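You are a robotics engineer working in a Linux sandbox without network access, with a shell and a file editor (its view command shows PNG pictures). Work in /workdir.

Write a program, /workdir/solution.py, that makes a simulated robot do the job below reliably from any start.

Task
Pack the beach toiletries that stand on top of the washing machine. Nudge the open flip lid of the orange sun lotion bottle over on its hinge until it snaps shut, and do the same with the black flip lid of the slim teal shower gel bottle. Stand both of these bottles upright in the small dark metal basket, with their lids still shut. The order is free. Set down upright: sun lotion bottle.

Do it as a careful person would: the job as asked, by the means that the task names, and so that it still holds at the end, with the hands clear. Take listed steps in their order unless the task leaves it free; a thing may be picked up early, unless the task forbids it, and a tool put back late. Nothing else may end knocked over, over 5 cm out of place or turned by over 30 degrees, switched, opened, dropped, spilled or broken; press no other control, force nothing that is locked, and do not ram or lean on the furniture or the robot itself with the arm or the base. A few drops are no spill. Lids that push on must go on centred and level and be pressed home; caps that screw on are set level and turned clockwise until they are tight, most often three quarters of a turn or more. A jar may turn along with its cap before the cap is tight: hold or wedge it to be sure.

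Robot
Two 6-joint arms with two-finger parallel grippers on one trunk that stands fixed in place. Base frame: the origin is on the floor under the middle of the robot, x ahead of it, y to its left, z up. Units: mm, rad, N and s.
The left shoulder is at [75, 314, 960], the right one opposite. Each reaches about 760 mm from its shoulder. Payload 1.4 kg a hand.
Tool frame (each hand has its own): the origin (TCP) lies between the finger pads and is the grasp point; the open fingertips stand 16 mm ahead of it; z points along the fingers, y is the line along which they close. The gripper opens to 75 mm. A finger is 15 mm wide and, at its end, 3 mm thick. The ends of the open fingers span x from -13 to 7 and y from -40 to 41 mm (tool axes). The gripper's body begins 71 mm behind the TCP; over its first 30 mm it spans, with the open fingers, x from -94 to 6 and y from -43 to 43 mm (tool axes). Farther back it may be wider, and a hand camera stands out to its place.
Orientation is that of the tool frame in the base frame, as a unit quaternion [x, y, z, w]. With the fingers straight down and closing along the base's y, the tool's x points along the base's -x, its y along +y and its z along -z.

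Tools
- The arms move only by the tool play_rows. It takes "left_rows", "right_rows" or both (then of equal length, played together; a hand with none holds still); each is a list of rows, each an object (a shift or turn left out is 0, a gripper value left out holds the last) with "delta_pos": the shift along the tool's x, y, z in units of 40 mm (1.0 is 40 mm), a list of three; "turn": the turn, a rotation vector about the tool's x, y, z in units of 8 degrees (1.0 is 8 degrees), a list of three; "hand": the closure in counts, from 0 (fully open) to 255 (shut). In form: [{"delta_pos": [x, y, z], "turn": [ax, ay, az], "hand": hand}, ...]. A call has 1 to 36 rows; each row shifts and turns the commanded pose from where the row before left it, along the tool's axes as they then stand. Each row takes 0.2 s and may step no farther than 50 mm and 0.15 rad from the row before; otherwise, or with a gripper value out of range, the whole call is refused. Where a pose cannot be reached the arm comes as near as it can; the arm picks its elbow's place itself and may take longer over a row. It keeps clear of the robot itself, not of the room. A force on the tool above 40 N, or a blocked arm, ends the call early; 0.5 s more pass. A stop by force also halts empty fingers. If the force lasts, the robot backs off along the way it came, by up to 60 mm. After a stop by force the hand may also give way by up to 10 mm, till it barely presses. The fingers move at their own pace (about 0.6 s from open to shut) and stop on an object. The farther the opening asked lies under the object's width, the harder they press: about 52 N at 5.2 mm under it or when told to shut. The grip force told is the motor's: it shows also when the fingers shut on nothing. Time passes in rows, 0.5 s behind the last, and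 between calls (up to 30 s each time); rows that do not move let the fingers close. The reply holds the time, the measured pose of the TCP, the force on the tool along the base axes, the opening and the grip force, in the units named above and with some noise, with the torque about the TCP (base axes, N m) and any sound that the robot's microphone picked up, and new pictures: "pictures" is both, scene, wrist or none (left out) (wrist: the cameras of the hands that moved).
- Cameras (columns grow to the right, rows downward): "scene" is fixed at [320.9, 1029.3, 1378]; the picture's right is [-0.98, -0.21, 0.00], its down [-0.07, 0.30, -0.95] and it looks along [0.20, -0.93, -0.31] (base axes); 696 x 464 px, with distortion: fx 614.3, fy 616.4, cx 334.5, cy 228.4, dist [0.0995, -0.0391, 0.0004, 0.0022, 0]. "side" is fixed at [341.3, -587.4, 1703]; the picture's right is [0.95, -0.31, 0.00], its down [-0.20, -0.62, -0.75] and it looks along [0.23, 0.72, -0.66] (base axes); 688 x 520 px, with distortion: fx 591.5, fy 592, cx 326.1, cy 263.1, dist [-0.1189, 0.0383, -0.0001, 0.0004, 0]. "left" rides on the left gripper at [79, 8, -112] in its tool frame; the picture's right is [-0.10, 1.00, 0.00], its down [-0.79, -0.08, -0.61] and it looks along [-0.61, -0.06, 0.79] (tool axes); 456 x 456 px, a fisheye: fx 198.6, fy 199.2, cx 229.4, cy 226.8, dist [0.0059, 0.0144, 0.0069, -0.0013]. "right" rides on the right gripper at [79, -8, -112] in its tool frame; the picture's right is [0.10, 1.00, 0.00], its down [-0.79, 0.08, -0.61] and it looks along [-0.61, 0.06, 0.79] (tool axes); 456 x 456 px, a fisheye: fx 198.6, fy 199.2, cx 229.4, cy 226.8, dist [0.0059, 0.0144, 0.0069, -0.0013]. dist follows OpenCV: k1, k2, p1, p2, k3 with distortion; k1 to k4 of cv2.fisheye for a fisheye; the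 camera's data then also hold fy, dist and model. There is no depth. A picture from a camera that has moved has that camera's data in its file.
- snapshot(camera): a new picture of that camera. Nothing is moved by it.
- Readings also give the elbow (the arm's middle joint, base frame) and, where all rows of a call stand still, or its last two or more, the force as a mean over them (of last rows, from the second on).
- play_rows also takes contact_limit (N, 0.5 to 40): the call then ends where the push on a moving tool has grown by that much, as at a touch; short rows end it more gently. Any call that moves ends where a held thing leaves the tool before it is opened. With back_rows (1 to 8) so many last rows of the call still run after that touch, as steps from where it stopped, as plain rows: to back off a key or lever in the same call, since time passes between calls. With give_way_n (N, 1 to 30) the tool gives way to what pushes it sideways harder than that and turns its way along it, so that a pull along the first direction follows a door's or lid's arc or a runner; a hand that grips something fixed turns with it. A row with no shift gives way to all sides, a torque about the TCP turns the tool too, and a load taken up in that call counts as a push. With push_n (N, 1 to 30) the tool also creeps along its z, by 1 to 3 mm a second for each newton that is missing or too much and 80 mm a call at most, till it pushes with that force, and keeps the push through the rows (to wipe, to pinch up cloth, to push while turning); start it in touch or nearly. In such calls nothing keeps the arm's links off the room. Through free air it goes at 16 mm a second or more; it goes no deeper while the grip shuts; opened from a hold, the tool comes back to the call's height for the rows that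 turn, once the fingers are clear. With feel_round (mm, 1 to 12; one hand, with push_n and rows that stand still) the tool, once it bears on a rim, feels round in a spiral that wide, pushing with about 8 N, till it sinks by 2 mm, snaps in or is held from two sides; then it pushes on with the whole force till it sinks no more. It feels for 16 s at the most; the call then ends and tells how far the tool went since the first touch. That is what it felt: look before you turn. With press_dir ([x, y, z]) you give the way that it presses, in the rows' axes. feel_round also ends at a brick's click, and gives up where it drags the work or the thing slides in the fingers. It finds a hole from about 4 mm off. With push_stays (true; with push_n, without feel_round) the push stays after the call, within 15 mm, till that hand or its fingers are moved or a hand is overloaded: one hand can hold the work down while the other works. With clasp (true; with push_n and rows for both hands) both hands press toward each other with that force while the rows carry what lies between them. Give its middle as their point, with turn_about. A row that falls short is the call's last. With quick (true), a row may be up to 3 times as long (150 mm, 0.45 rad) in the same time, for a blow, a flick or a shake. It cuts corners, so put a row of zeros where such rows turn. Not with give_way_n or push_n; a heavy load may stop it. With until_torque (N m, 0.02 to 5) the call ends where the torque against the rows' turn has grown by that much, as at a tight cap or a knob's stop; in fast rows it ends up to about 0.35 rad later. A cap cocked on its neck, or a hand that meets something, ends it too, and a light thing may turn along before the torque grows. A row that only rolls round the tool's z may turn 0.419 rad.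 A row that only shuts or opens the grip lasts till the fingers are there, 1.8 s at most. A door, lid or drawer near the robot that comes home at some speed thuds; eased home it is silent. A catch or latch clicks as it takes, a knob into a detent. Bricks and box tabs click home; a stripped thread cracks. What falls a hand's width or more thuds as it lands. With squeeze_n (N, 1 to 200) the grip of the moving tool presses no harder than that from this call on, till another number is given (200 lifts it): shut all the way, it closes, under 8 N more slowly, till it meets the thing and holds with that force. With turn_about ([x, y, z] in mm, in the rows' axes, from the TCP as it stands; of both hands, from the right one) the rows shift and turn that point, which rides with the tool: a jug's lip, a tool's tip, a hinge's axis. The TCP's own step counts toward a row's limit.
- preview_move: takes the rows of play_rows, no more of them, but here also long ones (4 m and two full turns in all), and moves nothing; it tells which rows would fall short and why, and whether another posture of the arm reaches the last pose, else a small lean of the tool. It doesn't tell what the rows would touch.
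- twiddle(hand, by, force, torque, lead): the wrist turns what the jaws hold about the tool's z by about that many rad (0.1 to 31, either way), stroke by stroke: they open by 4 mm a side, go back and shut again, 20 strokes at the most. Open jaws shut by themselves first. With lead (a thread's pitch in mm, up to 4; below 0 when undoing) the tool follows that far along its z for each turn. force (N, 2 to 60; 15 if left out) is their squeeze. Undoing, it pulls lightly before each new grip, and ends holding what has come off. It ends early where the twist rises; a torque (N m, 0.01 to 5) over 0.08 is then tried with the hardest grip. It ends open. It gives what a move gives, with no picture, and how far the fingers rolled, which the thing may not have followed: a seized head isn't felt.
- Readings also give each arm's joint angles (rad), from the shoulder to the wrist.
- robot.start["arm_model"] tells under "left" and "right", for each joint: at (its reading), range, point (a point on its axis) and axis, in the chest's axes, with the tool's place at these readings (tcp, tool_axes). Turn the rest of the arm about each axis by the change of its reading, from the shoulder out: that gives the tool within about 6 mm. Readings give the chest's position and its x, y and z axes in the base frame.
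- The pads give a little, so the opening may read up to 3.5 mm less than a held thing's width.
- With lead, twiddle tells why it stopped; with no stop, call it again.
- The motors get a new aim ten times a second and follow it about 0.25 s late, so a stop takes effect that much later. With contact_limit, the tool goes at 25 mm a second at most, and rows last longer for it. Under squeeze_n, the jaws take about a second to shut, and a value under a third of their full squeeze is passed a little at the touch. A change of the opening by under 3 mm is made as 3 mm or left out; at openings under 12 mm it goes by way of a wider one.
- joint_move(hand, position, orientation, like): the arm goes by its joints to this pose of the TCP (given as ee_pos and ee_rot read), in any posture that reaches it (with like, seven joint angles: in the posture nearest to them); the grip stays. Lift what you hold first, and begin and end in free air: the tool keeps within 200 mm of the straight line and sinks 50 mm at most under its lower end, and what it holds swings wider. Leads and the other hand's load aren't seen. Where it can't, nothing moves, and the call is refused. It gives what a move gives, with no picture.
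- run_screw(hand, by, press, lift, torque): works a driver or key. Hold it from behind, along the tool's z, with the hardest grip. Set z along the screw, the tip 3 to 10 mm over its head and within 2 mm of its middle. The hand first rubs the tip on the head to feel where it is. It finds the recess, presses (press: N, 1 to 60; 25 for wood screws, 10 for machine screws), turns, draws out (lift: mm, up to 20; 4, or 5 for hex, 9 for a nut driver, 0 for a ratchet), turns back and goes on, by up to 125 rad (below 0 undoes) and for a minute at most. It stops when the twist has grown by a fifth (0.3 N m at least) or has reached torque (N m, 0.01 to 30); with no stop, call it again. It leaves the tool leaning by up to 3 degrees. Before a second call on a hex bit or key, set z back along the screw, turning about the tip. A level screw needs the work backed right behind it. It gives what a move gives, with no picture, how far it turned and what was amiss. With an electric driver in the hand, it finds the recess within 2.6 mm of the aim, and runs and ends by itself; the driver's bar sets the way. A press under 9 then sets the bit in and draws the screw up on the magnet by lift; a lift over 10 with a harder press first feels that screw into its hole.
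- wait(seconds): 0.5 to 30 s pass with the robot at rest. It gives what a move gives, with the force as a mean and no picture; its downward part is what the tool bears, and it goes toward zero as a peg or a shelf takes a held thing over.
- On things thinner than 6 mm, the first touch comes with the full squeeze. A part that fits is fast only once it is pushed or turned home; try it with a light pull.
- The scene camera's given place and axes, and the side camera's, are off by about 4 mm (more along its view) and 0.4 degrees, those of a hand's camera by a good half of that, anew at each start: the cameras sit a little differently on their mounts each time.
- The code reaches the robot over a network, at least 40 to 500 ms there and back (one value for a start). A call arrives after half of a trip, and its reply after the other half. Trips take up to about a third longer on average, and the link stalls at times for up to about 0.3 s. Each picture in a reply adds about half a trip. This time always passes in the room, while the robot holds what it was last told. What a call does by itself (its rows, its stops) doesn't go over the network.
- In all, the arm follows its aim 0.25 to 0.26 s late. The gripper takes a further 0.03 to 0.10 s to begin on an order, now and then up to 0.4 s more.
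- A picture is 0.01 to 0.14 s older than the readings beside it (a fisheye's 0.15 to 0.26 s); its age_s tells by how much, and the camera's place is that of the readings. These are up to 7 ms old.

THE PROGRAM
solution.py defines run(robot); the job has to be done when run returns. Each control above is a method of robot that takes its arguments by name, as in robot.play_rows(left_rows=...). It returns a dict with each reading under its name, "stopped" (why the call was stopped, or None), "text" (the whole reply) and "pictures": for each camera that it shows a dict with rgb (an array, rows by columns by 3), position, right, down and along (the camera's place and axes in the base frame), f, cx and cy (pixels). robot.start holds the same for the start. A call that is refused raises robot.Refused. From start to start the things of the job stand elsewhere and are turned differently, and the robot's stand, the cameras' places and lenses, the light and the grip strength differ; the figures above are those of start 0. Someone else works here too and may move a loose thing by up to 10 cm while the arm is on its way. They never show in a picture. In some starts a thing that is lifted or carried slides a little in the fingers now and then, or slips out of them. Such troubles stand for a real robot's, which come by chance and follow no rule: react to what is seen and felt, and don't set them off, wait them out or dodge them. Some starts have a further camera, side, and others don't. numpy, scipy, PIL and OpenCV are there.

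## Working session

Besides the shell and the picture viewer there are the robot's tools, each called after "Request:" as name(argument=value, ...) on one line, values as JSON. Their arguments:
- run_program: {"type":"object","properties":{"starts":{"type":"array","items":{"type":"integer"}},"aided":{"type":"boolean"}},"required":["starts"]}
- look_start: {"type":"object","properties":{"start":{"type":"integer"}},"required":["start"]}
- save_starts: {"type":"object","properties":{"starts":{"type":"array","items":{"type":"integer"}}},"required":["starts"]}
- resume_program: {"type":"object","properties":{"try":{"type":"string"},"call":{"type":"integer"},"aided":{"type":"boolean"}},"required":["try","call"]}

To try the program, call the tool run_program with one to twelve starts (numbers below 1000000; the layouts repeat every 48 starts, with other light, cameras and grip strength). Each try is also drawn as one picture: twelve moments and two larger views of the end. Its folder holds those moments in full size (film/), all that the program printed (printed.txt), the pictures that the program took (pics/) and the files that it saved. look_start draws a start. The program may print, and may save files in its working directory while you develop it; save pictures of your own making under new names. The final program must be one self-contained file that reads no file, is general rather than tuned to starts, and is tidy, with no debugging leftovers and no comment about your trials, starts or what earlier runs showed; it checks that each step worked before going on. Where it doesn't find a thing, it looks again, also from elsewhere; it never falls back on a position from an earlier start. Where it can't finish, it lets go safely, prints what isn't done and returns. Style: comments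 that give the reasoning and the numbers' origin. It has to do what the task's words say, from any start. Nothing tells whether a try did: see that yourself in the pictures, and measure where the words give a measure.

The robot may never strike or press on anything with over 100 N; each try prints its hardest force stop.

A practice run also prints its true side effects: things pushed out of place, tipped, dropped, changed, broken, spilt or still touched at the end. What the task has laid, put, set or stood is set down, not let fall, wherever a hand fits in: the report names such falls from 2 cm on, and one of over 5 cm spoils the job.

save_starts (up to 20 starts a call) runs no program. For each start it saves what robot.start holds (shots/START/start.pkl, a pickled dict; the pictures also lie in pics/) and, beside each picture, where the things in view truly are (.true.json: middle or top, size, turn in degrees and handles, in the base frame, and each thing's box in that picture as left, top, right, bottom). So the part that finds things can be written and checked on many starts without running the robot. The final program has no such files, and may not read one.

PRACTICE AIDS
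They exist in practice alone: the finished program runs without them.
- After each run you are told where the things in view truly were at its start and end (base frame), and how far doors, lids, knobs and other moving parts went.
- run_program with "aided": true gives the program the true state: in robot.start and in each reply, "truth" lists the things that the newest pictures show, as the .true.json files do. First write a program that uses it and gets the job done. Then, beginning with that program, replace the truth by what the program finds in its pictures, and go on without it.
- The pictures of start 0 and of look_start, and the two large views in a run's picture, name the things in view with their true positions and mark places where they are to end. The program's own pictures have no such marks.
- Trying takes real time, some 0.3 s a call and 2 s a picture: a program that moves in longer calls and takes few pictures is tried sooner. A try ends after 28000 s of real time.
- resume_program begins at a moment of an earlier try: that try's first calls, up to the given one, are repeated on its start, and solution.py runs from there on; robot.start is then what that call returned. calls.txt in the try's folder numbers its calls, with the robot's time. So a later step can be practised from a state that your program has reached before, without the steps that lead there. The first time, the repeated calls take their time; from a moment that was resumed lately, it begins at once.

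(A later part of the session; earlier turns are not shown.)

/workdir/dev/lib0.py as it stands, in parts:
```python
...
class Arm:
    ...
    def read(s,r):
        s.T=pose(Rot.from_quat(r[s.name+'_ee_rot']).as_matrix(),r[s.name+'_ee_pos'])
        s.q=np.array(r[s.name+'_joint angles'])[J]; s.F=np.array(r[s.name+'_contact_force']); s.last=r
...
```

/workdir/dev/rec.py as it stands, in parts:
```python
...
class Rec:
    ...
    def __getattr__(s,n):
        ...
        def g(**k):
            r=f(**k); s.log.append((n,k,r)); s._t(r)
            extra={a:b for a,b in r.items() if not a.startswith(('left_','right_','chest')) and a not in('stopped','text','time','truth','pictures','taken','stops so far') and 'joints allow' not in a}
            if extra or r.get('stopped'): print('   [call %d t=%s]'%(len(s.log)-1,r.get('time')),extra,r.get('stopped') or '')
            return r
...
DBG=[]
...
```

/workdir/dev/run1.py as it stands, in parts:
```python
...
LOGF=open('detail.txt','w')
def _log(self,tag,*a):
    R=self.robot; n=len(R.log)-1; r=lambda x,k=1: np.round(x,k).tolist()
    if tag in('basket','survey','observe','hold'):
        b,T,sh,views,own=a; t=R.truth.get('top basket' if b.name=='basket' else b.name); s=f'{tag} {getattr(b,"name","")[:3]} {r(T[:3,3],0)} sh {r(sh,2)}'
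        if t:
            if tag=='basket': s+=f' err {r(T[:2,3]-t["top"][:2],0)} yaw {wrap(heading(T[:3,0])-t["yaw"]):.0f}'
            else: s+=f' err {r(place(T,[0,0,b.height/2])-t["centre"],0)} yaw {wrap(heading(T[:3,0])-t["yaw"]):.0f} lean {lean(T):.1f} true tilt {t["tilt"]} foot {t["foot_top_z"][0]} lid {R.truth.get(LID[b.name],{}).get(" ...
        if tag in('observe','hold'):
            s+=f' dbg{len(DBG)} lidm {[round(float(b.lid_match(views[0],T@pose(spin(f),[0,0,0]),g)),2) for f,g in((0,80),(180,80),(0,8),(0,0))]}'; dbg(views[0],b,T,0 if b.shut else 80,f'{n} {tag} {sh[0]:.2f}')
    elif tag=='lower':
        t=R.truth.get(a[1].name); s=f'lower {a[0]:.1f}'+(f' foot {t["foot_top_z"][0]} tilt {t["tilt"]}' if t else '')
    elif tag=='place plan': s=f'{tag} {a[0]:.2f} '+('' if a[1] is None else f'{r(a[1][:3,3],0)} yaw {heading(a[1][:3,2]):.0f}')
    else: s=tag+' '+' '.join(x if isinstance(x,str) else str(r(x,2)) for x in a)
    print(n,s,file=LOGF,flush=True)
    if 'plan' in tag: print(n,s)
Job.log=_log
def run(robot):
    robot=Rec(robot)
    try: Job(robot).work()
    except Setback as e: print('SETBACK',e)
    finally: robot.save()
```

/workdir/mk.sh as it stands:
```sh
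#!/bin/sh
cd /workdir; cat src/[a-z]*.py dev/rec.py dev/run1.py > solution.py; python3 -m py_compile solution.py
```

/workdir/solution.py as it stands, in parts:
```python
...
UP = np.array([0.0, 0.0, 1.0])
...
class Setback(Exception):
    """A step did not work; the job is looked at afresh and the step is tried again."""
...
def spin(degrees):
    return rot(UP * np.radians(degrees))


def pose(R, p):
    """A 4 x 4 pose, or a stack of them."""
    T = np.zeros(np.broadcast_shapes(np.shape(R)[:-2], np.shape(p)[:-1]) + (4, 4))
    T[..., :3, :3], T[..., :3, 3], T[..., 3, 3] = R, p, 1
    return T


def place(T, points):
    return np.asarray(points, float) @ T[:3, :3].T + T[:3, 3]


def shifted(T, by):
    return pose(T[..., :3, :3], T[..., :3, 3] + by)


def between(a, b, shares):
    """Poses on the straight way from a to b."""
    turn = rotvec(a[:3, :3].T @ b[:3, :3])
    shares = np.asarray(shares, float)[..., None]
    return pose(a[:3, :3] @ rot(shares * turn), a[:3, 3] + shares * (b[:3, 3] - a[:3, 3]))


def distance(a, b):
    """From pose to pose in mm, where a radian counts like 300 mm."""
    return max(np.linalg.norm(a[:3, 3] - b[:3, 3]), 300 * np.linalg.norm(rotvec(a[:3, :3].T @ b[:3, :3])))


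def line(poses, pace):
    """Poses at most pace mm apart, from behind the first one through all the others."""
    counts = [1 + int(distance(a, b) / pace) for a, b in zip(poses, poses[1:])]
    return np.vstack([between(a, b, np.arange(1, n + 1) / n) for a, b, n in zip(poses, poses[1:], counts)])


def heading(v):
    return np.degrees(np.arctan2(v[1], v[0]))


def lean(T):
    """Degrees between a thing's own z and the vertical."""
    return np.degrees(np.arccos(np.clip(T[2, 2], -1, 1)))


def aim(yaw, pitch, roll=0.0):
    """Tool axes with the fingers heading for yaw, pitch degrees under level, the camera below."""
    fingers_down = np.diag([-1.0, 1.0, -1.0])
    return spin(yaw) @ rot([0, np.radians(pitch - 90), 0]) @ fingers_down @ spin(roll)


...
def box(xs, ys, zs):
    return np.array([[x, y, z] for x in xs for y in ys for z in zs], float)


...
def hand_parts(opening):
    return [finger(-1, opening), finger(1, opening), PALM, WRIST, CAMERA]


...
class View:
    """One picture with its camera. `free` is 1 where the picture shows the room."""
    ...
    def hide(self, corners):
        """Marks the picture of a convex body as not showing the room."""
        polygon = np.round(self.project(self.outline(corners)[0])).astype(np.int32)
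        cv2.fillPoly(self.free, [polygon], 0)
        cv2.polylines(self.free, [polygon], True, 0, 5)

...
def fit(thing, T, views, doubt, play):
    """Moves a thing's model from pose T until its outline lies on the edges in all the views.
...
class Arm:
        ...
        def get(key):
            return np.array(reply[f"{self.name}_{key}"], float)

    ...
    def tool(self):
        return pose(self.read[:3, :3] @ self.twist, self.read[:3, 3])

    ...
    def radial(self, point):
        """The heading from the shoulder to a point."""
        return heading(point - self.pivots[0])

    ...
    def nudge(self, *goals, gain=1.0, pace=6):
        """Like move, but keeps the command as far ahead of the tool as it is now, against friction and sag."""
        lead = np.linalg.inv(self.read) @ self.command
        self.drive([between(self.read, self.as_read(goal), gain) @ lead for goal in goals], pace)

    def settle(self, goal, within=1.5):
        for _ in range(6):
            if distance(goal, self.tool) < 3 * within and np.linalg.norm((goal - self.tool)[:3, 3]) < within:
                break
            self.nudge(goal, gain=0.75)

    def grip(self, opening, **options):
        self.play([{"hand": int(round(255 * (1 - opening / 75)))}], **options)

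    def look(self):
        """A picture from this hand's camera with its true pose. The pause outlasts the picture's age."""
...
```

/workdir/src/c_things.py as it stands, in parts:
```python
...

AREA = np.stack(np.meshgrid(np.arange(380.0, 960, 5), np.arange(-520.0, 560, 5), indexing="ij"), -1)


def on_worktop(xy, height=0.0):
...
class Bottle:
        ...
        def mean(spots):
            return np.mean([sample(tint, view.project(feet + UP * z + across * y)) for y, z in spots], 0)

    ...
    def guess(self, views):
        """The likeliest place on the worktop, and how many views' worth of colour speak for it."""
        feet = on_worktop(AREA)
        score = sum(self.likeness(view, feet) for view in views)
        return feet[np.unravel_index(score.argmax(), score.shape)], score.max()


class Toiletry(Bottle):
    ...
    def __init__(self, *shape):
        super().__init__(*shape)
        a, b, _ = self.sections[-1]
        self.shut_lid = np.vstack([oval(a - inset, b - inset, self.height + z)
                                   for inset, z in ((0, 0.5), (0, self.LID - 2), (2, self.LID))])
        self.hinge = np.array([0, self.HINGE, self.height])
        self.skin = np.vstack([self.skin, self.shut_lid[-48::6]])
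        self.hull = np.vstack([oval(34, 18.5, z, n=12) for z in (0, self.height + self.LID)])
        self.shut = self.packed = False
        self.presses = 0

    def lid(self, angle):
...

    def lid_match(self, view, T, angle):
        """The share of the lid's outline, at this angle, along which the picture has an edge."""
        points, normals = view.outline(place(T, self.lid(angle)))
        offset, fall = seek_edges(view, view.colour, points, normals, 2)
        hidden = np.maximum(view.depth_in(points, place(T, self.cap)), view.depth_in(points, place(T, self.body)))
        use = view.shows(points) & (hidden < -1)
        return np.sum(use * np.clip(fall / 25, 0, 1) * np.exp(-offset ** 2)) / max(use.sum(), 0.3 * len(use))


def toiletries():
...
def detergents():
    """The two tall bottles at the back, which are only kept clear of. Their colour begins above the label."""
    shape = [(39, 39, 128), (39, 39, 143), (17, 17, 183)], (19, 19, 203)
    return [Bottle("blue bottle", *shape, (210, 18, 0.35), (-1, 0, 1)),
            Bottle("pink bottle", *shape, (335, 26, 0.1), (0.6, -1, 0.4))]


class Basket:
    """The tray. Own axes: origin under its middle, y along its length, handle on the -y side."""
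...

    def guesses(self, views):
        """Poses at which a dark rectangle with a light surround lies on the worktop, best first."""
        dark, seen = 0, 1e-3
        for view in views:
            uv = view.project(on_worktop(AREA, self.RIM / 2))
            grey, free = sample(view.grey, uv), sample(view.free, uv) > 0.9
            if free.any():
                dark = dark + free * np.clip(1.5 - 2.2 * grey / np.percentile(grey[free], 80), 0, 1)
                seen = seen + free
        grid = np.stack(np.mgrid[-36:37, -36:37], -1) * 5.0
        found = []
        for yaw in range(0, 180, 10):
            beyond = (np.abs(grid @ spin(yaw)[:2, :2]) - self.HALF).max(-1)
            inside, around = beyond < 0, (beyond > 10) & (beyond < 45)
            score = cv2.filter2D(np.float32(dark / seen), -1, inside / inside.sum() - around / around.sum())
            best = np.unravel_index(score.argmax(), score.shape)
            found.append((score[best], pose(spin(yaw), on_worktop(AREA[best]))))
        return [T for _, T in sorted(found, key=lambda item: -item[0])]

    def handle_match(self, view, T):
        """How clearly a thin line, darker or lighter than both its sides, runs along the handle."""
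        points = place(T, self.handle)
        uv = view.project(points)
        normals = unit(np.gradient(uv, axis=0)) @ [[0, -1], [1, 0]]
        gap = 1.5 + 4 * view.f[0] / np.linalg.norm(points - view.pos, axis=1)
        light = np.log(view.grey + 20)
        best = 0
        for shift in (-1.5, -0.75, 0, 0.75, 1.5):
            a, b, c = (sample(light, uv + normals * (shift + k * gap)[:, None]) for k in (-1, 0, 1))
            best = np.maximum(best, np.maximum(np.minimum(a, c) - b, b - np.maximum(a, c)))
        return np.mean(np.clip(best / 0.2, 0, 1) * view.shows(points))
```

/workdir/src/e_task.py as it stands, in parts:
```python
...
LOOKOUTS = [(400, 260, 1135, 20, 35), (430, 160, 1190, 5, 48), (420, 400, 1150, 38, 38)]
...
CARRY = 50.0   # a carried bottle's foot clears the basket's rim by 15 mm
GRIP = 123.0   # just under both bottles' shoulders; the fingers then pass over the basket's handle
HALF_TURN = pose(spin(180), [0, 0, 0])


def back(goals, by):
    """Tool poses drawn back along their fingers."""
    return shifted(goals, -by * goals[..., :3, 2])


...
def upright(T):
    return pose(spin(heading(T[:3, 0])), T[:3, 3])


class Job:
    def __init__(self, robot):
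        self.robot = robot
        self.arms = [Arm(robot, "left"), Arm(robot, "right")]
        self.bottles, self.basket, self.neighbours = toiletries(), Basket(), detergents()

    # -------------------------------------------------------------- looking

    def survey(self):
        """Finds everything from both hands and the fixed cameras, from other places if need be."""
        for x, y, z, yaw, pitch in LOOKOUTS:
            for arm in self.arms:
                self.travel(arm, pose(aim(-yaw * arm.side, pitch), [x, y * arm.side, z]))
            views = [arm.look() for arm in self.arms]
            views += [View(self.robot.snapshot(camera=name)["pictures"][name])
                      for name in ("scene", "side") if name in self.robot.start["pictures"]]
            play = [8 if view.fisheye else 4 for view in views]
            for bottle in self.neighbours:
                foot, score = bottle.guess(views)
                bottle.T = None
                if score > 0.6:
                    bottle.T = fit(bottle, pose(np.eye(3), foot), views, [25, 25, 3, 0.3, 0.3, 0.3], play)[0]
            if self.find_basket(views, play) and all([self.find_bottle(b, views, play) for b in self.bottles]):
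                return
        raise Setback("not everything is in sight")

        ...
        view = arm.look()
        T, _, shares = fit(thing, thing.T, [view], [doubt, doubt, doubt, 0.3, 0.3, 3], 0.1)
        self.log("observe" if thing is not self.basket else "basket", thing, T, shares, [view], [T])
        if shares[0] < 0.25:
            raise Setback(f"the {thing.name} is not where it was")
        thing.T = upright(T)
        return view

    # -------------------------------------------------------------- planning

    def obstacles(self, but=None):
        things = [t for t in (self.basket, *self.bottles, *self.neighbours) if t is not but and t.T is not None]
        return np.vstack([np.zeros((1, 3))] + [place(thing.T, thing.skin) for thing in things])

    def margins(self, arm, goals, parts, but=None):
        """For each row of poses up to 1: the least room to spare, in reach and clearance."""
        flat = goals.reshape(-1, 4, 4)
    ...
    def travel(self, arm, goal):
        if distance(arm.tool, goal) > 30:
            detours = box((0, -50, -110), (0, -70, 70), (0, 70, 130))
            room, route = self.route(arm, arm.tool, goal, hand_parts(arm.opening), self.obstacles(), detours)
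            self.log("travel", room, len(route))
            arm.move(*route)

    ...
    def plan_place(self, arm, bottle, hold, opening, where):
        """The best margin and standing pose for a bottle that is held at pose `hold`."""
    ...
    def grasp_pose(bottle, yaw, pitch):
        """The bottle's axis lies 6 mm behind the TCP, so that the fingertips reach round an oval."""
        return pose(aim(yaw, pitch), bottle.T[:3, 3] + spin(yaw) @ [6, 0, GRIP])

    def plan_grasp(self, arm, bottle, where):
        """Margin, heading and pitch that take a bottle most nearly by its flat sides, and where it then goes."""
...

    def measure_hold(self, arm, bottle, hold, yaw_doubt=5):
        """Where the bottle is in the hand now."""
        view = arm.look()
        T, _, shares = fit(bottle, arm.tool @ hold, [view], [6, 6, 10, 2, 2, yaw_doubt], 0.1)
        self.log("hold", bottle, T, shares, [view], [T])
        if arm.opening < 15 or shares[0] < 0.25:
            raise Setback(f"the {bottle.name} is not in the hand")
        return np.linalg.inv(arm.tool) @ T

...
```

```bash
cd /workdir; rm -rf src_old; cp -r src src_old; python3 - <<'E'
import re
p='src/c_things.py'; s=open(p).read()
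s=s.replace('''    def handle_match(self, view, T):''','''    def find(self, views, play):
        """Like fit, from the best guesses. The hand cameras show on which side the handle is."""
        guesses = self.guesses(views)
        guesses = guesses[:3] + [guesses[0] @ pose(spin(90), [0, 0, 0])]
        T, own, shares = max((fit(self, G, views, [15, 15, 3, 0.3, 0.3, 20], play) for G in guesses),
                             key=lambda result: result[2].sum())
        turn = max(TURNS, key=lambda turn: sum(self.handle_match(view, P @ turn)
                                               for view, P in zip(views, own) if view.fisheye))
        return T @ turn, [P @ turn for P in own], shares

    def handle_match(self, view, T):''')
s=s.replace('''indexing="ij"), -1)
''','''indexing="ij"), -1)
TURNS = [np.eye(4), pose(spin(180), [0, 0, 0])]   # an outline alone does not tell these apart
''',1)
s=s.replace("self.presses = 0","self.presses = 0\n        self.hold = None   # its pose in the tool's axes while a hand has it")
open(p,'w').write(s)

p='src/e_task.py'; s=open(p).read()
s=s.replace("HALF_TURN = pose(spin(180), [0, 0, 0])\n","")
a=s.index("    def survey(self):"); b=s.index("    # -------------------------------------------------------------- planning")
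s=s[:a]+'''    def go_to_lookout(self, x, y, z, yaw, pitch):
        for arm in self.arms:
            self.travel(arm, pose(aim(-yaw * arm.side, pitch), [x, y * arm.side, z]))

    def survey(self):
        """Finds everything from both hands and the fixed cameras, from other places if need be."""
        missing = [self.basket, *self.bottles]
        for lookout in LOOKOUTS:
            self.go_to_lookout(*lookout)
            views = [arm.look() for arm in self.arms]
            views += [View(self.robot.snapshot(camera=name)["pictures"][name])
                      for name in ("scene", "side") if name in self.robot.start["pictures"]]
            play = [8 if view.fisheye else 4 for view in views]
            for bottle in self.neighbours:
                foot, score = bottle.guess(views)
                if score > 0.6:
                    bottle.T = fit(bottle, pose(np.eye(3), foot), views, [25, 25, 3, 0.3, 0.3, 0.3], play)[0]
            missing = [thing for thing in missing if not self.find(thing, views, play)]
            if not missing:
                break
        self.go_to_lookout(*LOOKOUTS[0])
        if self.basket in missing:
            raise Setback("the basket is not in sight")
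        for bottle in self.bottles:
            if bottle in missing:
                bottle.T = None
            bottle.packed = bottle.T is not None and self.basket.holds(bottle.T[:3, 3])

    def find(self, thing, views, play):
        T, own, shares = thing.find(views, play)
        self.log("basket" if thing is self.basket else "survey", thing, T, shares, views, own)
        if shares[:2].max() < 0.4:
            return False
        thing.T = upright(T)
        return True

    def observe(self, arm, thing, doubt):
        """Measures a standing thing anew from the hand that is to work there."""
        view = arm.look()
        T, _, shares = fit(thing, thing.T, [view], [doubt, doubt, doubt, 0.3, 0.3, 3], 0.1)
        self.log("observe" if thing is not self.basket else "basket", thing, T, shares, [view], [T])
        if shares[0] < 0.25 or np.linalg.norm((T - thing.T)[:2, 3]) > 12 + doubt:
            raise Setback(f"the {thing.name} is not where it was")
        thing.T = upright(T)
        return view

    def check_lid(self, view, bottle):
        """An open lid matches along half of its outline or more, a shut one's background along a third at most."""
        if max(bottle.lid_match(view, bottle.T @ turn, 80) for turn in TURNS) > 0.45 and bottle.shut:
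            bottle.shut = False
            raise Setback(f"the lid of the {bottle.name} is open again")

    def basket_moved(self, arm, bottle):
        """Whether the resting hand sees the basket elsewhere than before; the models then move along."""
        view = self.arms[arm is self.arms[0]].look()
        for part in hand_parts(arm.opening):
            view.hide(place(arm.tool, part))
        view.hide(place(bottle.T, bottle.hull))
        _, (now,), shares = self.basket.find([view], 8)
        before, self.watched = self.watched, now
        if before is None:
            return False
        unmoved = fit(self.basket, before, [view], [2, 2, 2, 0.3, 0.3, 1], 0.1)[2]
        self.log("watch", shares, unmoved, (now - before)[:3, 3], heading(now[:3, 0]) - heading(before[:3, 0]))
        if shares[0] < unmoved[0] + 0.15 or min(distance(before, now @ turn) for turn in TURNS) < 12:
            self.watched = before
            return False
        move = shifted(upright(now), (before - now)[2, 3] * UP) @ np.linalg.inv(upright(before))
        for thing in (self.basket, *(other for other in self.bottles if other.packed)):
            thing.T = move @ thing.T
        return True

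'''+s[b:]
a=s.index("    def measure_hold(self"); 
s=s[:a]+'''    def measure_hold(self, arm, bottle):
        """Finds the bottle in the hand, also where it has slid down or turned between the fingers."""
        view = arm.look()
        T = arm.tool @ bottle.hold
        if arm.opening < 38:   # no wider than the bottles are deep: the fingers lie on the flat sides
            T = T @ pose(spin(90 - (heading(T[:3, 0]) - heading(arm.tool[:3, 2]) + 90) % 180), [0, 0, 0])
        T, _, shares = max((fit(bottle, shifted(T, -slid * UP), [view], [6, 6, 8, 2, 2, 6], 0.1)
                            for slid in (0, 15, 30)), key=lambda result: result[2][0])
        self.log("hold", bottle, T, shares, [view], [T])
        if arm.opening < 15:
            bottle.hold = None
            raise Setback(f"the {bottle.name} is not in the hand")
        if shares[0] < 0.2:
            raise Setback(f"the {bottle.name} sits wrongly in the hand")
        bottle.T, bottle.hold = T, np.linalg.inv(arm.tool) @ T

    def inspect_basket(self, arm):
        """The readings' errors change with posture, so the hand measures the basket from close by."""
        middle = self.basket.T[:3, 3]
        yaw = arm.radial(middle)
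        goals = np.array([pose(aim(yaw, pitch), middle + spin(yaw) @ [-short, 0, height])
                          for short in (130, 160, 190, 220) for height, pitch in ((215, 35), (195, 25))])
        margins = self.margins(arm, goals[:, None], hand_parts(arm.opening))
        self.travel(arm, goals[np.argmax(np.minimum(margins, 0.6))])
        before = self.basket.T
        self.observe(arm, self.basket, 14)
        for bottle in self.bottles:
            if bottle.packed:
                bottle.T = shifted(bottle.T, (self.basket.T - before)[:3, 3])

    def reach_round(self, arm, bottle, yaw, pitch):
        """Brings the open fingers round a standing bottle, measuring it anew on the way."""
        arm.grip(75, squeeze_n=200)
        standoff = back(self.grasp_pose(bottle, yaw, pitch), 120)
        self.travel(arm, standoff)
        self.check_lid(self.observe(arm, bottle, 12), bottle)
        try:
            for short in (65, 0):
                goal = back(self.grasp_pose(bottle, yaw, pitch), short)
                arm.nudge(between(arm.tool, goal, 0.5), pace=8)
                arm.nudge(goal, pace=8)
                arm.settle(goal, 2)
                self.observe(arm, bottle, 6)
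                arm.settle(back(self.grasp_pose(bottle, yaw, pitch), short), 2)
            if self.basket_moved(arm, bottle):
                raise Setback("the basket has been moved")
        except Setback:
            arm.nudge(standoff, pace=8)
            raise

    def lift(self, arm, bottle):
        self.measure_hold(arm, bottle)
        stood = upright(bottle.T)
        goal = stood @ np.linalg.inv(bottle.hold)
        for height in (10, 25, CARRY):
            arm.nudge(shifted(goal, height * UP))
        arm.settle(shifted(goal, CARRY * UP), 3)
        self.measure_hold(arm, bottle)
        if np.linalg.inv(bottle.hold)[2, 3] > bottle.shoulder + 3:
            raise Setback(f"the {bottle.name} has slid down to its cap")
        return stood[2, 3] + CARRY

    def plan_carry(self, arm, bottle, where, height):
        """Where the bottle is to stand, and its poses on the way to above there, about 45 mm apart."""
        margin, stand = self.plan_place(arm, bottle, bottle.hold, min(75, arm.opening + 28), where)
        self.log("place plan", margin, None if stand is None else stand @ np.linalg.inv(bottle.hold))
        if margin < 0.15:
            raise Setback(f"there is no room to set the {bottle.name} down")
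        start, goal = np.array([shifted(upright(bottle.T), (height - bottle.T[2, 3]) * UP),
                                shifted(stand, (CARRY - self.basket.FLOOR) * UP)]) @ np.linalg.inv(bottle.hold)
        parts = hand_parts(arm.opening) + [place(bottle.hold, bottle.hull)]
        points = self.obstacles(bottle)
        points = points[points[:, 2] > self.basket.T[2, 3] + self.basket.RIM + 5]
        for heights in ([0], [0, 75]):   # low if possible, so that a slip cannot end in a long fall
            room, route = self.route(arm, start, goal, parts, points, box((0, -35, 35), (0, -60, 60), heights))
            if room > 12:
                break
        self.log("carry plan", room, *[g[:3, 3] for g in route])
        if room < 3:
            raise Setback(f"there is no room to carry the {bottle.name}")
        return stand, list(line([start, *route], 45) @ bottle.hold)

    def carry(self, arm, bottle, where, trail):
        """Lifts the gripped bottle and brings it over its place, watching the hold and the basket all the way."""
        height = self.lift(arm, bottle)
        stand, way = self.plan_carry(arm, bottle, where, height)
        while way:
            if bottle.T[2, 3] < height - 7:
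                arm.settle(shifted(arm.tool, (height - bottle.T[2, 3]) * UP), 3)
            trail.append(arm.tool)
            height = way[0][2, 3]
            arm.nudge(way.pop(0) @ np.linalg.inv(bottle.hold), pace=12)
            self.measure_hold(arm, bottle)
            if self.basket_moved(arm, bottle):
                stand, way = self.plan_carry(arm, bottle, where, height)
        return stand

    def lower(self, arm, goal):
        """Goes down over a tool pose, the last part in small steps, until the hand no longer follows."""
        still = 0
        for _ in range(30):
            z = arm.read[2, 3]
            arm.nudge(pose(goal[:3, :3], [*goal[:2, 3], z - np.clip((z - goal[2, 3]) / 3, 5, 12)]), pace=3)
            still = still + 1 if z - arm.read[2, 3] < 1.5 else 0
            self.log("lower", arm.read[2, 3] - goal[2, 3])
            if still == 3:
                break

    def set_down(self, arm, bottle, stand):
        goal = stand @ np.linalg.inv(bottle.hold)
        arm.settle(shifted(goal, (CARRY - self.basket.FLOOR) * UP), 2)
        self.lower(arm, goal)
        self.measure_hold(arm, bottle)
        if bottle.T[2, 3] > stand[2, 3] + 22:
            raise Setback(f"the {bottle.name} has come down on something")
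        if lean(bottle.T) > 3:
            arm.settle(upright(bottle.T) @ np.linalg.inv(bottle.hold), 1.5)

    def release(self, arm, bottle):
        """Opens only as far as needed, since the other bottle may stand close, and draws back."""
        if bottle.hold is not None:
            bottle.T, bottle.hold = upright(arm.tool @ bottle.hold), None
        arm.grip(min(75, arm.opening + 28), squeeze_n=200)
        goal = arm.tool
        for short in (20, 45, 75):
            arm.nudge(back(goal, short), pace=8)

    def shift(self, arm, bottle, where):
        """Takes a bottle and stands it on one of the spots that `where` offers, or else back where it was."""
        self.watched = None
        self.basket_moved(arm, bottle)
        if where == self.in_basket:
            self.inspect_basket(arm)
        margin, yaw, pitch, askew, _ = self.plan_grasp(arm, bottle, where)
        self.log("grasp plan", margin, yaw - arm.radial(bottle.T[:3, 3]), pitch, askew)
        if margin < 0.2:
            raise Setback(f"there is no room to move the {bottle.name}")
        self.reach_round(arm, bottle, yaw, pitch)
        bottle.hold, gripped, trail = np.linalg.inv(arm.tool) @ bottle.T, arm.tool, []
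        try:
            arm.grip(0, squeeze_n=30)
            self.log("gripped", arm.opening)
            self.set_down(arm, bottle, self.carry(arm, bottle, where, trail))
        except Setback:
            if bottle.hold is not None:
                for goal in trail[::-1]:
                    arm.nudge(goal, pace=12)
                self.lower(arm, upright(gripped @ bottle.hold) @ np.linalg.inv(bottle.hold))
            raise
        finally:
            self.release(arm, bottle)
        self.check_lid(self.observe(arm, bottle, 8), bottle)

    # -------------------------------------------------------------- the whole

    def next_step(self):
        """Lids first, while the bottles stand free; then the side with the narrow compartment is filled first."""
        pairs = [(arm, bottle) for arm, bottle in zip(self.arms, self.bottles) if bottle.T is not None]
        steps = [(self.shut_lid, *pair) for pair in pairs if not pair[1].shut]
        steps += [(self.pack, *pair) for pair in pairs[::-1 if self.basket.T[1, 1] > 0 else 1] if not pair[1].packed]
        steps = [step for step in steps if self.tried.count(step) < 5]
        return min(steps, key=lambda step: self.tried.count(step) // 3, default=None)

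    def pack(self, arm, bottle):
        self.shift(arm, bottle, self.in_basket)

    def work(self):
        for arm in self.arms:
            x, y, _ = arm.read[:3, 3]
            arm.move(pose(arm.tool[:3, :3], [min(x, 330), y / 2 + 150 * arm.side, 980]))
        for _ in range(24):
            try:
                self.survey()
                step = self.next_step()
                if step is None:
                    break
                self.tried.append(step)
                step[0](*step[1:])
            except Setback as setback:
                self.log("setback plan", str(setback))
                print(f"Setback: {setback}.")

    def report(self):
        undone = [f"the lid of the {bottle.name} is not known to be shut" for bottle in self.bottles if not bottle.shut]
        undone += [f"the {bottle.name} does not stand in the basket" for bottle in self.bottles if not bottle.packed]
        print("Not done: " + "; ".join(undone) + "." if undone else "Done: both bottles stand shut in the basket.")
'''
s=s.replace("toiletries(), Basket(), detergents()\n","toiletries(), Basket(), detergents()\n        self.tried = []       # the steps begun so far\n        self.watched = None   # the basket as the resting hand last saw it\n")
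open(p,'w').write(s)

p='src/c_things.py'; s=open(p).read()
s=s.replace('''    def lid_match(self, view, T, angle):''','''    def find(self, views, play):
        """Like fit, from the likeliest place. The open lid shows the hinge's side; a folded one's is remembered."""
        foot, _ = self.guess(views)
        T, own, shares = max((fit(self, pose(spin(yaw), foot), views, [15, 15, 3, 0.3, 0.3, 40], play)
                              for yaw in (0, 45, 90, 135)), key=lambda result: result[2].sum())
        known = self.T[:3, 0] if self.presses and self.T is not None else np.zeros(3)
        turn = max(TURNS, key=lambda turn: 0.12 * known @ (T @ turn)[:3, 0]
                   + np.mean([self.lid_match(view, P @ turn, 80) for view, P in zip(views, own)]))
        return T @ turn, [P @ turn for P in own], shares

    def lid_match(self, view, T, angle):''')
s=s.replace('''    def guesses(self, views):''','''    def holds(self, point):
        return bool((np.abs(place(np.linalg.inv(self.T), point)[:2]) < self.HALF).all())

    def guesses(self, views):''')
open(p,'w').write(s)

p='dev/run1.py'; s=open(p).read()
s=s.replace('''    elif tag=='lower':
        t=R.truth.get(a[1].name); s=f'lower {a[0]:.1f}'+(f' foot {t["foot_top_z"][0]} tilt {t["tilt"]}' if t else '')
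''','')
s=s.replace("if 'plan' in tag: print(n,s)","pass")
s=s.replace('''    try: Job(robot).work()
    except Setback as e: print('SETBACK',e)
''','''    try: job=Job(robot); job.work(); job.report()
    except Setback as e: print('SETBACK',e)
''')
s=s.replace('''            s+=f' dbg{len(DBG)} lidm''','''            s+=(f' w{[A.opening for A in self.arms]}' if tag=='hold' else '')+f' dbg{len(DBG)} lidm''')
s=s.replace('''        if tag in('observe','hold'):
            s+=(''','''        if tag=='survey': s+=f' lidm {[[round(float(b.lid_match(v,P@t,80)),2) for v,P in zip(views,own)] for t in TURNS]}'
        if tag in('observe','hold'):
            s+=(''')
open(p,'w').write(s)
p='dev/rec.py'; s=open(p).read()
s=s.replace("if extra or r.get('stopped'): print('   [call %d t=%s]'%(len(s.log)-1,r.get('time')),extra,r.get('stopped') or '')",
"if extra or r.get('stopped'): print('%d ** '%(len(s.log)-1),extra,r.get('stopped') or '',file=LOGF,flush=True)")
open(p,'w').write(s)
E
./mk.sh && python3 -m pyflakes solution.py 2>/dev/null | head
```

```text
(no output)
```

Request:
run_program(starts=[0,3,4], aided=true)

```text
start 0: the program ran to its end; ended at 297 s after 276 calls; force stops 0; side effects: shower gel bottle was let fall 3 cm into its place; picture: runs/022_start0/film.png
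truly, at the start (base frame, mm): orange sun lotion bottle flip lid middle [593.0, 368.0, 1016.0], turned to 80.0 degrees (shut 0.0, open 150.0); teal shower gel bottle flip lid middle [674.0, -169.0, 1036.0], turned to 80.0 degrees (shut 0.0, open 150.0); sun lotion bottle middle [593.0, 353.0, 926.0], turned 2.0 degrees; top basket top [673.0, 124.0, 854.0], turned -166.0 degrees; shower gel bottle middle [667.0, -182.0, 936.0], turned -28.0 degrees; washing machine start button middle [544.0, -175.0, 760.0], slid to -0.0 (shut 0.0, open 2.0); tumble dryer water tank middle [598.0, -362.0, 768.0], slid to 0.0 (shut 0.0, open 200.0); tumble dryer program dial middle [516.0, -545.0, 776.0], turned to 0.0 degrees (shut 0.0, open 315.0); washing machine power button middle [544.0, -70.0, 760.0], slid to -0.0 (shut 0.0, open 2.0); washing machine program dial middle [536.0, 85.0, 776.0], turned to 0.0 degrees (shut 0.0, open 315.0); tumble dryer power button middle [524.0, -700.0, 760.0], slid to -0.0 (shut 0.0, open 2.0)
truly, at the end (base frame, mm): orange sun lotion bottle flip lid middle [698.0, 185.0, 1010.0], turned to -0.0 degrees (shut 0.0, open 150.0); teal shower gel bottle flip lid middle [668.0, 59.0, 1030.0], turned to -0.0 degrees (shut 0.0, open 150.0); sun lotion bottle middle [698.0, 185.0, 930.0], turned 4.0 degrees; top basket top [673.0, 124.0, 854.0], turned -166.0 degrees; shower gel bottle middle [668.0, 59.0, 940.0], turned 21.0 degrees; wire basket middle [673.0, 124.0, 902.0], turned -166.0 degrees; washing machine program dial middle [536.0, 85.0, 776.0], turned to 0.0 degrees (shut 0.0, open 315.0); washing machine start button middle [544.0, -175.0, 760.0], slid to -0.0 (shut 0.0, open 2.0); washing machine soap drawer middle [627.0, 266.0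, 770.0], slid to 0.0 (shut 0.0, open 200.0); laundry liquid bottle cap middle [830.0, 250.0, 1043.0], turned -90.0 degrees; tumble dryer water tank middle [598.0, -362.0, 768.0], slid to 0.0 (shut 0.0, open 200.0); washing machine power button middle [544.0, -70.0, 760.0], slid to -0.0 (shut 0.0, open 2.0)
truly, parts that move: orange sun lotion bottle flip lid turns from 0 (shut) to 150 (open) degrees: 80 at the start, -0 to 80 on the way, -0 at the end; teal shower gel bottle flip lid turns from 0 (shut) to 150 (open) degrees: 80 at the start, -0 to 80 on the way, -0 at the end; washing machine start button slides from 0 (shut) to 2 (open) mm: -0 at the start, -0 to -0 on the way, -0 at the end; tumble dryer water tank slides from 0 (shut) to 200 (open) mm: 0 at the start, 0 to 0 on the way, 0 at the end; tumble dryer program dial turns from 0 (shut) to 315 (open) degrees: 0 at the start, 0 to 0 on the way, 0 at the end; washing machine power button slides from 0 (shut) to 2 (open) mm: -0 at the start, -0 to -0 on the way, -0 at the end; washing machine program dial turns from 0 (shut) to 315 (open) degrees: 0 at the start, 0 to 0 on the way, 0 at the end; tumble dryer power button slides from 0 (shut) to 2 (open) mm: -0 at the start, -0 to -0 on the way, -0 at the end
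Done: both bottles stand shut in the basket.

start 3: the program ran to its end; ended at 558 s after 344 calls; force stops 0; side effects: shower gel bottle tipped; shower gel bottle on the floor; picture: runs/022_start3/film.png
truly, at the start (base frame, mm): orange sun lotion bottle flip lid middle [549.0, 301.0, 1016.0], turned to 80.0 degrees (shut 0.0, open 150.0); teal shower gel bottle flip lid middle [531.0, -118.0, 1036.0], turned to 80.0 degrees (shut 0.0, open 150.0); sun lotion bottle middle [562.0, 295.0, 926.0], turned 67.0 degrees; top basket top [587.0, 99.0, 854.0], turned 112.0 degrees; shower gel bottle middle [517.0, -117.0, 936.0], turned -93.0 degrees; tumble dryer water tank middle [548.0, -362.0, 768.0], slid to 0.0 (shut 0.0, open 200.0); washing machine start button middle [494.0, -175.0, 760.0], slid to -0.0 (shut 0.0, open 2.0); tumble dryer program dial middle [466.0, -545.0, 776.0], turned to 0.0 degrees (shut 0.0, open 315.0); washing machine power button middle [494.0, -70.0, 760.0], slid to -0.0 (shut 0.0, open 2.0); washing machine soap drawer middle [577.0, 266.0, 770.0], slid to 0.0 (shut 0.0, open 200.0); washing machine program dial middle [486.0, 85.0, 776.0], turned to 0.0 degrees (shut 0.0, open 315.0); wire basket middle [587.0, 99.0, 902.0], turned 112.0 degrees; t-shirt middle [767.0, -504.0, 880.0], its own corners [[713.0, -349.0, 858.0], [829.0, -342.0, 855.0], [685.0, -449.0, 856.0], [851.0, -446.0, 861.0]], 26% lying open; tumble dryer power button middle [474.0, -700.0, 760.0], slid to -0.0 (shut 0.0, open 2.0)
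truly, at the end (base frame, mm): orange sun lotion bottle flip lid middle [643.0, 143.0, 1010.0], turned to -0.0 degrees (shut 0.0, open 150.0); sun lotion bottle middle [643.0, 143.0, 930.0], turned -40.0 degrees; top basket top [587.0, 99.0, 854.0], turned 112.0 degrees; shower gel bottle middle [262.0, -37.0, 17.0], turned -14.0 degrees; wire basket middle [587.0, 99.0, 902.0], turned 112.0 degrees; laundry liquid bottle cap middle [780.0, 250.0, 1043.0], turned -90.0 degrees; washing machine start button middle [494.0, -175.0, 760.0], slid to -0.0 (shut 0.0, open 2.0); washing machine soap drawer middle [577.0, 266.0, 770.0], slid to 0.0 (shut 0.0, open 200.0); tumble dryer water tank middle [548.0, -362.0, 768.0], slid to 0.0 (shut 0.0, open 200.0); washing machine program dial middle [486.0, 85.0, 776.0], turned to 0.0 degrees (shut 0.0, open 315.0); fabric conditioner bottle cap middle [780.0, 110.0, 1043.0], turned -90.0 degrees; washing machine power button middle [494.0, -70.0, 760.0], slid to -0.0 (shut 0.0, open 2.0); laundry liquid bottle middle [780.0, 250.0, 950.0], turned -90.0 degrees
truly, parts that move: orange sun lotion bottle flip lid turns from 0 (shut) to 150 (open) degrees: 80 at the start, -0 to 80 on the way, -0 at the end; teal shower gel bottle flip lid turns from 0 (shut) to 150 (open) degrees: 80 at the start, -0 to 80 on the way, 0 at the end; tumble dryer water tank slides from 0 (shut) to 200 (open) mm: 0 at the start, 0 to 0 on the way, 0 at the end; washing machine start button slides from 0 (shut) to 2 (open) mm: -0 at the start, -0 to -0 on the way, -0 at the end; tumble dryer program dial turns from 0 (shut) to 315 (open) degrees: 0 at the start, 0 to 0 on the way, 0 at the end; washing machine power button slides from 0 (shut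) to 2 (open) mm: -0 at the start, -0 to -0 on the way, -0 at the end; washing machine soap drawer slides from 0 (shut) to 200 (open) mm: 0 at the start, 0 to 0 on the way, 0 at the end; washing machine program dial turns from 0 (shut) to 315 (open) degrees: 0 at the start, 0 to 0 on the way, 0 at the end
Setback: the right arm fell short: stopped in row 5 (right hand): the held thing left the tool; the commanded pose is now the measured one.
Setback: the shower gel bottle sits wrongly in the hand.
Setback: the left arm cannot reach that far.
Not done: the shower gel bottle does not stand in the basket.

start 4: the program ran to its end; ended at 452 s after 329 calls; force stops 0; side effects: none; picture: runs/022_start4/film.png
truly, at the start (base frame, mm): orange sun lotion bottle flip lid middle [597.0, 161.0, 1016.0], turned to 80.0 degrees (shut 0.0, open 150.0); teal shower gel bottle flip lid middle [664.0, -152.0, 1036.0], turned to 80.0 degrees (shut 0.0, open 150.0); sun lotion bottle middle [599.0, 175.0, 926.0], turned 173.0 degrees; top basket top [596.0, 35.0, 854.0], turned -100.0 degrees; shower gel bottle middle [650.0, -156.0, 936.0], turned -72.0 degrees; washing machine start button middle [494.0, -225.0, 760.0], slid to -0.0 (shut 0.0, open 2.0); tumble dryer water tank middle [548.0, -412.0, 768.0], slid to 0.0 (shut 0.0, open 200.0); washing machine soap drawer middle [577.0, 216.0, 770.0], slid to 0.0 (shut 0.0, open 200.0); washing machine power button middle [494.0, -120.0, 760.0], slid to -0.0 (shut 0.0, open 2.0); washing machine program dial middle [486.0, 35.0, 776.0], turned to 0.0 degrees (shut 0.0, open 315.0); tumble dryer program dial middle [466.0, -595.0, 776.0], turned to 0.0 degrees (shut 0.0, open 315.0); wire basket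 middle [596.0, 35.0, 902.0], turned -100.0 degrees; laundry liquid bottle middle [780.0, 200.0, 950.0], turned -90.0 degrees; laundry liquid bottle cap middle [780.0, 200.0, 1043.0], turned -90.0 degrees; t-shirt middle [767.0, -554.0, 880.0], its own corners [[713.0, -399.0, 858.0], [829.0, -392.0, 855.0], [685.0, -499.0, 856.0], [851.0, -496.0, 861.0]], 26% lying open
truly, at the end (base frame, mm): orange sun lotion bottle flip lid middle [642.0, 60.0, 1010.0], turned to -0.0 degrees (shut 0.0, open 150.0); teal shower gel bottle flip lid middle [619.0, 10.0, 1030.0], turned to -0.0 degrees (shut 0.0, open 150.0); sun lotion bottle middle [641.0, 60.0, 930.0], turned 150.0 degrees; top basket top [596.0, 35.0, 854.0], turned -100.0 degrees; shower gel bottle middle [619.0, 10.0, 940.0], turned 49.0 degrees; laundry liquid bottle cap middle [780.0, 200.0, 1043.0], turned -90.0 degrees; washing machine start button middle [494.0, -225.0, 760.0], slid to -0.0 (shut 0.0, open 2.0); wire basket middle [596.0, 35.0, 902.0], turned -100.0 degrees; washing machine soap drawer middle [577.0, 216.0, 770.0], slid to 0.0 (shut 0.0, open 200.0); washing machine power button middle [494.0, -120.0, 760.0], slid to -0.0 (shut 0.0, open 2.0); tumble dryer water tank middle [548.0, -412.0, 768.0], slid to 0.0 (shut 0.0, open 200.0); laundry liquid bottle middle [780.0, 200.0, 950.0], turned -90.0 degrees; washing machine program dial middle [486.0, 35.0, 776.0], turned to 0.0 degrees (shut 0.0, open 315.0); fabric conditioner bottle cap middle [780.0, 60.0, 1043.0], turned -90.0 degrees
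truly, parts that move: orange sun lotion bottle flip lid turns from 0 (shut) to 150 (open) degrees: 80 at the start, -0 to 80 on the way, -0 at the end; teal shower gel bottle flip lid turns from 0 (shut) to 150 (open) degrees: 80 at the start, -0 to 80 on the way, -0 at the end; washing machine start button slides from 0 (shut) to 2 (open) mm: -0 at the start, -0 to -0 on the way, -0 at the end; tumble dryer water tank slides from 0 (shut) to 200 (open) mm: 0 at the start, 0 to 0 on the way, 0 at the end; washing machine soap drawer slides from 0 (shut) to 200 (open) mm: 0 at the start, 0 to 0 on the way, 0 at the end; washing machine power button slides from 0 (shut) to 2 (open) mm: -0 at the start, -0 to -0 on the way, -0 at the end; washing machine program dial turns from 0 (shut) to 315 (open) degrees: 0 at the start, 0 to 0 on the way, 0 at the end; tumble dryer program dial turns from 0 (shut) to 315 (open) degrees: 0 at the start, 0 to 0 on the way, 0 at the end
Done: both bottles stand shut in the basket.
```

```bash
cd /workdir; cat > dev/sh.sh <<'E'
#!/bin/sh
# usage: sh.sh run from to
awk -v a=$2 -v b=$3 '$1>=a && $1<=b' /workdir/runs/$1/detail.txt | grep -vE "^[0-9]+ (press [0-9]|survey|travel|lower)" | sed 's/ lidm.*//; s/\.0\([],]\)/\1/g' | cut -c1-${4:-160}
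E
chmod +x dev/sh.sh; dev/sh.sh 022_start0 75 300 | grep -A30 "observe sho" | head -40; echo; dev/sh.sh 022_start3 75 400 | grep -n "" | sed -n '1,200p' | grep -E "hold sho|\*\*|plan|gripped|observe sho"
```

```text
181 observe sho [679, -187, 843] sh [0.53] err [12, -5, -7] yaw 1 lean 0.0 true tilt 0 foot 850.0 lid -0.0 dbg16
185 observe sho [675, -185, 842] sh [0.56] err [8, -3, -8] yaw 0 lean 0.1 true tilt 0 foot 850.0 lid -0.0 dbg17
195 observe sho [674, -185, 842] sh [0.44] err [7, -3, -9] yaw -2 lean 0.1 true tilt 0 foot 850.0 lid -0.0 dbg18
198 watch [0.82] [0.81] [0.74, 0.56, 1.18] -0.01
199 gripped 30.7
201 hold sho [673, -184, 825] sh [0.47] err [5, -1, -25] yaw -1 lean 0.6 true tilt 1 foot 850.0 lid -0.0 w[55.2, 30.7] dbg19
207 hold sho [673, -184, 860] sh [0.47] err [5, -2, -38] yaw -1 lean 0.7 true tilt 0 foot 897.0 lid -0.0 w[55.2, 30.7] dbg20
207 place plan 0.93 [672, 62, 1002] yaw 34
207 carry plan 62.44 [671.97, 62.06, 1047.9]
212 hold sho [672, -155, 883] sh [0.47] err [5, -1, -37] yaw 0 lean 0.3 true tilt 0 foot 920.0 lid -0.0 w[55.2, 30.7] dbg21
214 watch [0.81] [0.83] [0.62, 0.98, 0.26] -0.03
217 hold sho [672, -123, 879] sh [0.5] err [6, -2, -38] yaw 0 lean 0.7 true tilt 0 foot 917.0 lid -0.0 w[55.2, 30.7] dbg22
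219 watch [0.83] [0.84] [0.6, 0.68, 0.59] -0.04
222 hold sho [666, -94, 863] sh [0.48] err [4, -1, -53] yaw 1 lean 1.0 true tilt 1 foot 916.0 lid -0.0 w[55.2, 30.7] dbg23
224 watch [0.84] [0.83] [0.29, 0.55, 0.12] -0.03
229 hold sho [665, -65, 891] sh [0.42] err [4, -2, -49] yaw 0 lean 0.9 true tilt 1 foot 940.0 lid -0.0 w[55.2, 30.7] dbg24
231 watch [0.85] [0.86] [0.41, 0.96, -0.19] -0.01
234 hold sho [665, -32, 900] sh [0.38] err [5, -2, -46] yaw 2 lean 1.3 true tilt 1 foot 946.0 lid -0.0 w[55.2, 30.7] dbg25
236 watch [0.83] [0.85] [0.4, 0.98, -0.44] -0.02
239 hold sho [667, 0, 893] sh [0.41] err [4, -2, -44] yaw 1 lean 0.4 true tilt 1 foot 937.0 lid -0.0 w[55.2, 30.7] dbg26
241 watch [0.85] [0.83] [0.41, 1.87, 0.56] 0.06
244 hold sho [665, 28, 891] sh [0.44] err [3, -3, -41] yaw 1 lean 1.0 true tilt 1 foot 932.0 lid -0.0 w[55.2, 30.7] dbg27
246 watch [0.74] [0.79] [-0.4, 1.24, 1.03] -0.02
249 hold sho [666, 60, 894] sh [0.41] err [4, -4, -41] yaw -1 lean 0.7 true tilt 0 foot 935.0 lid -0.0 w[55.2, 30.7] dbg28
251 watch [0.78] [0.78] [-0.36, 0.75, 0.48] -0.14
263 hold sho [664, 57, 846] sh [0.46] err [5, -5, -43] yaw -0 lean 0.7 true tilt 0 foot 888.0 lid -0.0 w[55.2, 30.7] dbg29
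269 observe sho [661, 47, 844] sh [0.47] err [-7, -12, -10] yaw 13 lean 0.2 true tilt 0 foot 854.0 lid -0.0 dbg30
276 basket bas [678, 124, 848] sh [0.69, 0.72, 0.52, 0.61] err [5, -0] yaw -0

3:88 grasp plan 0.7 60.0 20 5.5
8:103 gripped 26.9
11:111 place plan 0.76 [641, 143, 977] yaw -41
12:111 carry plan 12.16 [676.15, 202.67, 1022.84] [641.15, 142.67, 1022.84]
45:217 grasp plan 1.0 10.0 20 55.25
46:221 observe sho [523, -114, 849] sh [0.6] err [6, 3, -1] yaw -1 lean 0.0 true tilt 0 foot 850.0 lid -0.0 dbg25
47:225 observe sho [522, -113, 850] sh [0.56] err [5, 4, -0] yaw -0 lean 0.0 true tilt 0 foot 850.0 lid -0.0 dbg26
48:239 observe sho [521, -114, 851] sh [0.42] err [4, 3, 1] yaw 0 lean 0.0 true tilt 0 foot 850.0 lid -0.0 dbg27
50:245 gripped 58.0
51:247 hold sho [521, -115, 851] sh [0.48] err [4, 3, 1] yaw 1 lean 0.3 true tilt 0 foot 850.0 lid -0.0 w[54.9, 58] dbg28
52:249 **  {'stopped in row 5 (right hand)': 'the held thing left the tool; the commanded pose is now the measured one'} stopped in row 5 (right hand): the held th
53:256 setback plan the right arm fell short: stopped in row 5 (right hand): the held thing left the tool; the commanded pose is now the measured one
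56:268 grasp plan 1.0 10.0 20 46.32
57:272 observe sho [515, -124, 850] sh [0.57] err [7, 3, -0] yaw -0 lean 0.0 true tilt 0 foot 850.0 lid -0.0 dbg29
58:276 observe sho [512, -123, 850] sh [0.61] err [4, 4, -0] yaw -0 lean 0.0 true tilt 0 foot 850.0 lid -0.0 dbg30
59:284 observe sho [512, -122, 850] sh [0.47] err [4, 5, 0] yaw 1 lean 0.1 true tilt 0 foot 850.0 lid -0.0 dbg31
61:287 gripped 29.1
62:289 hold sho [509, -127, 851] sh [0.46] err [3, 3, 1] yaw 0 lean 0.2 true tilt 0 foot 850.0 lid 0.0 w[54.9, 29.1] dbg32
63:294 hold sho [508, -125, 885] sh [0.04] err [22, 1, 19] yaw 9 lean 0.2 true tilt 10 foot 862.0 lid 0.1 w[54.9, 24.6] dbg33
64:302 **  {'heard': 'thud'} 
65:303 **  {'heard': 'thud'} 
66:303 setback plan the shower gel bottle sits wrongly in the hand
68:318 setback plan the left arm cannot reach that far
```

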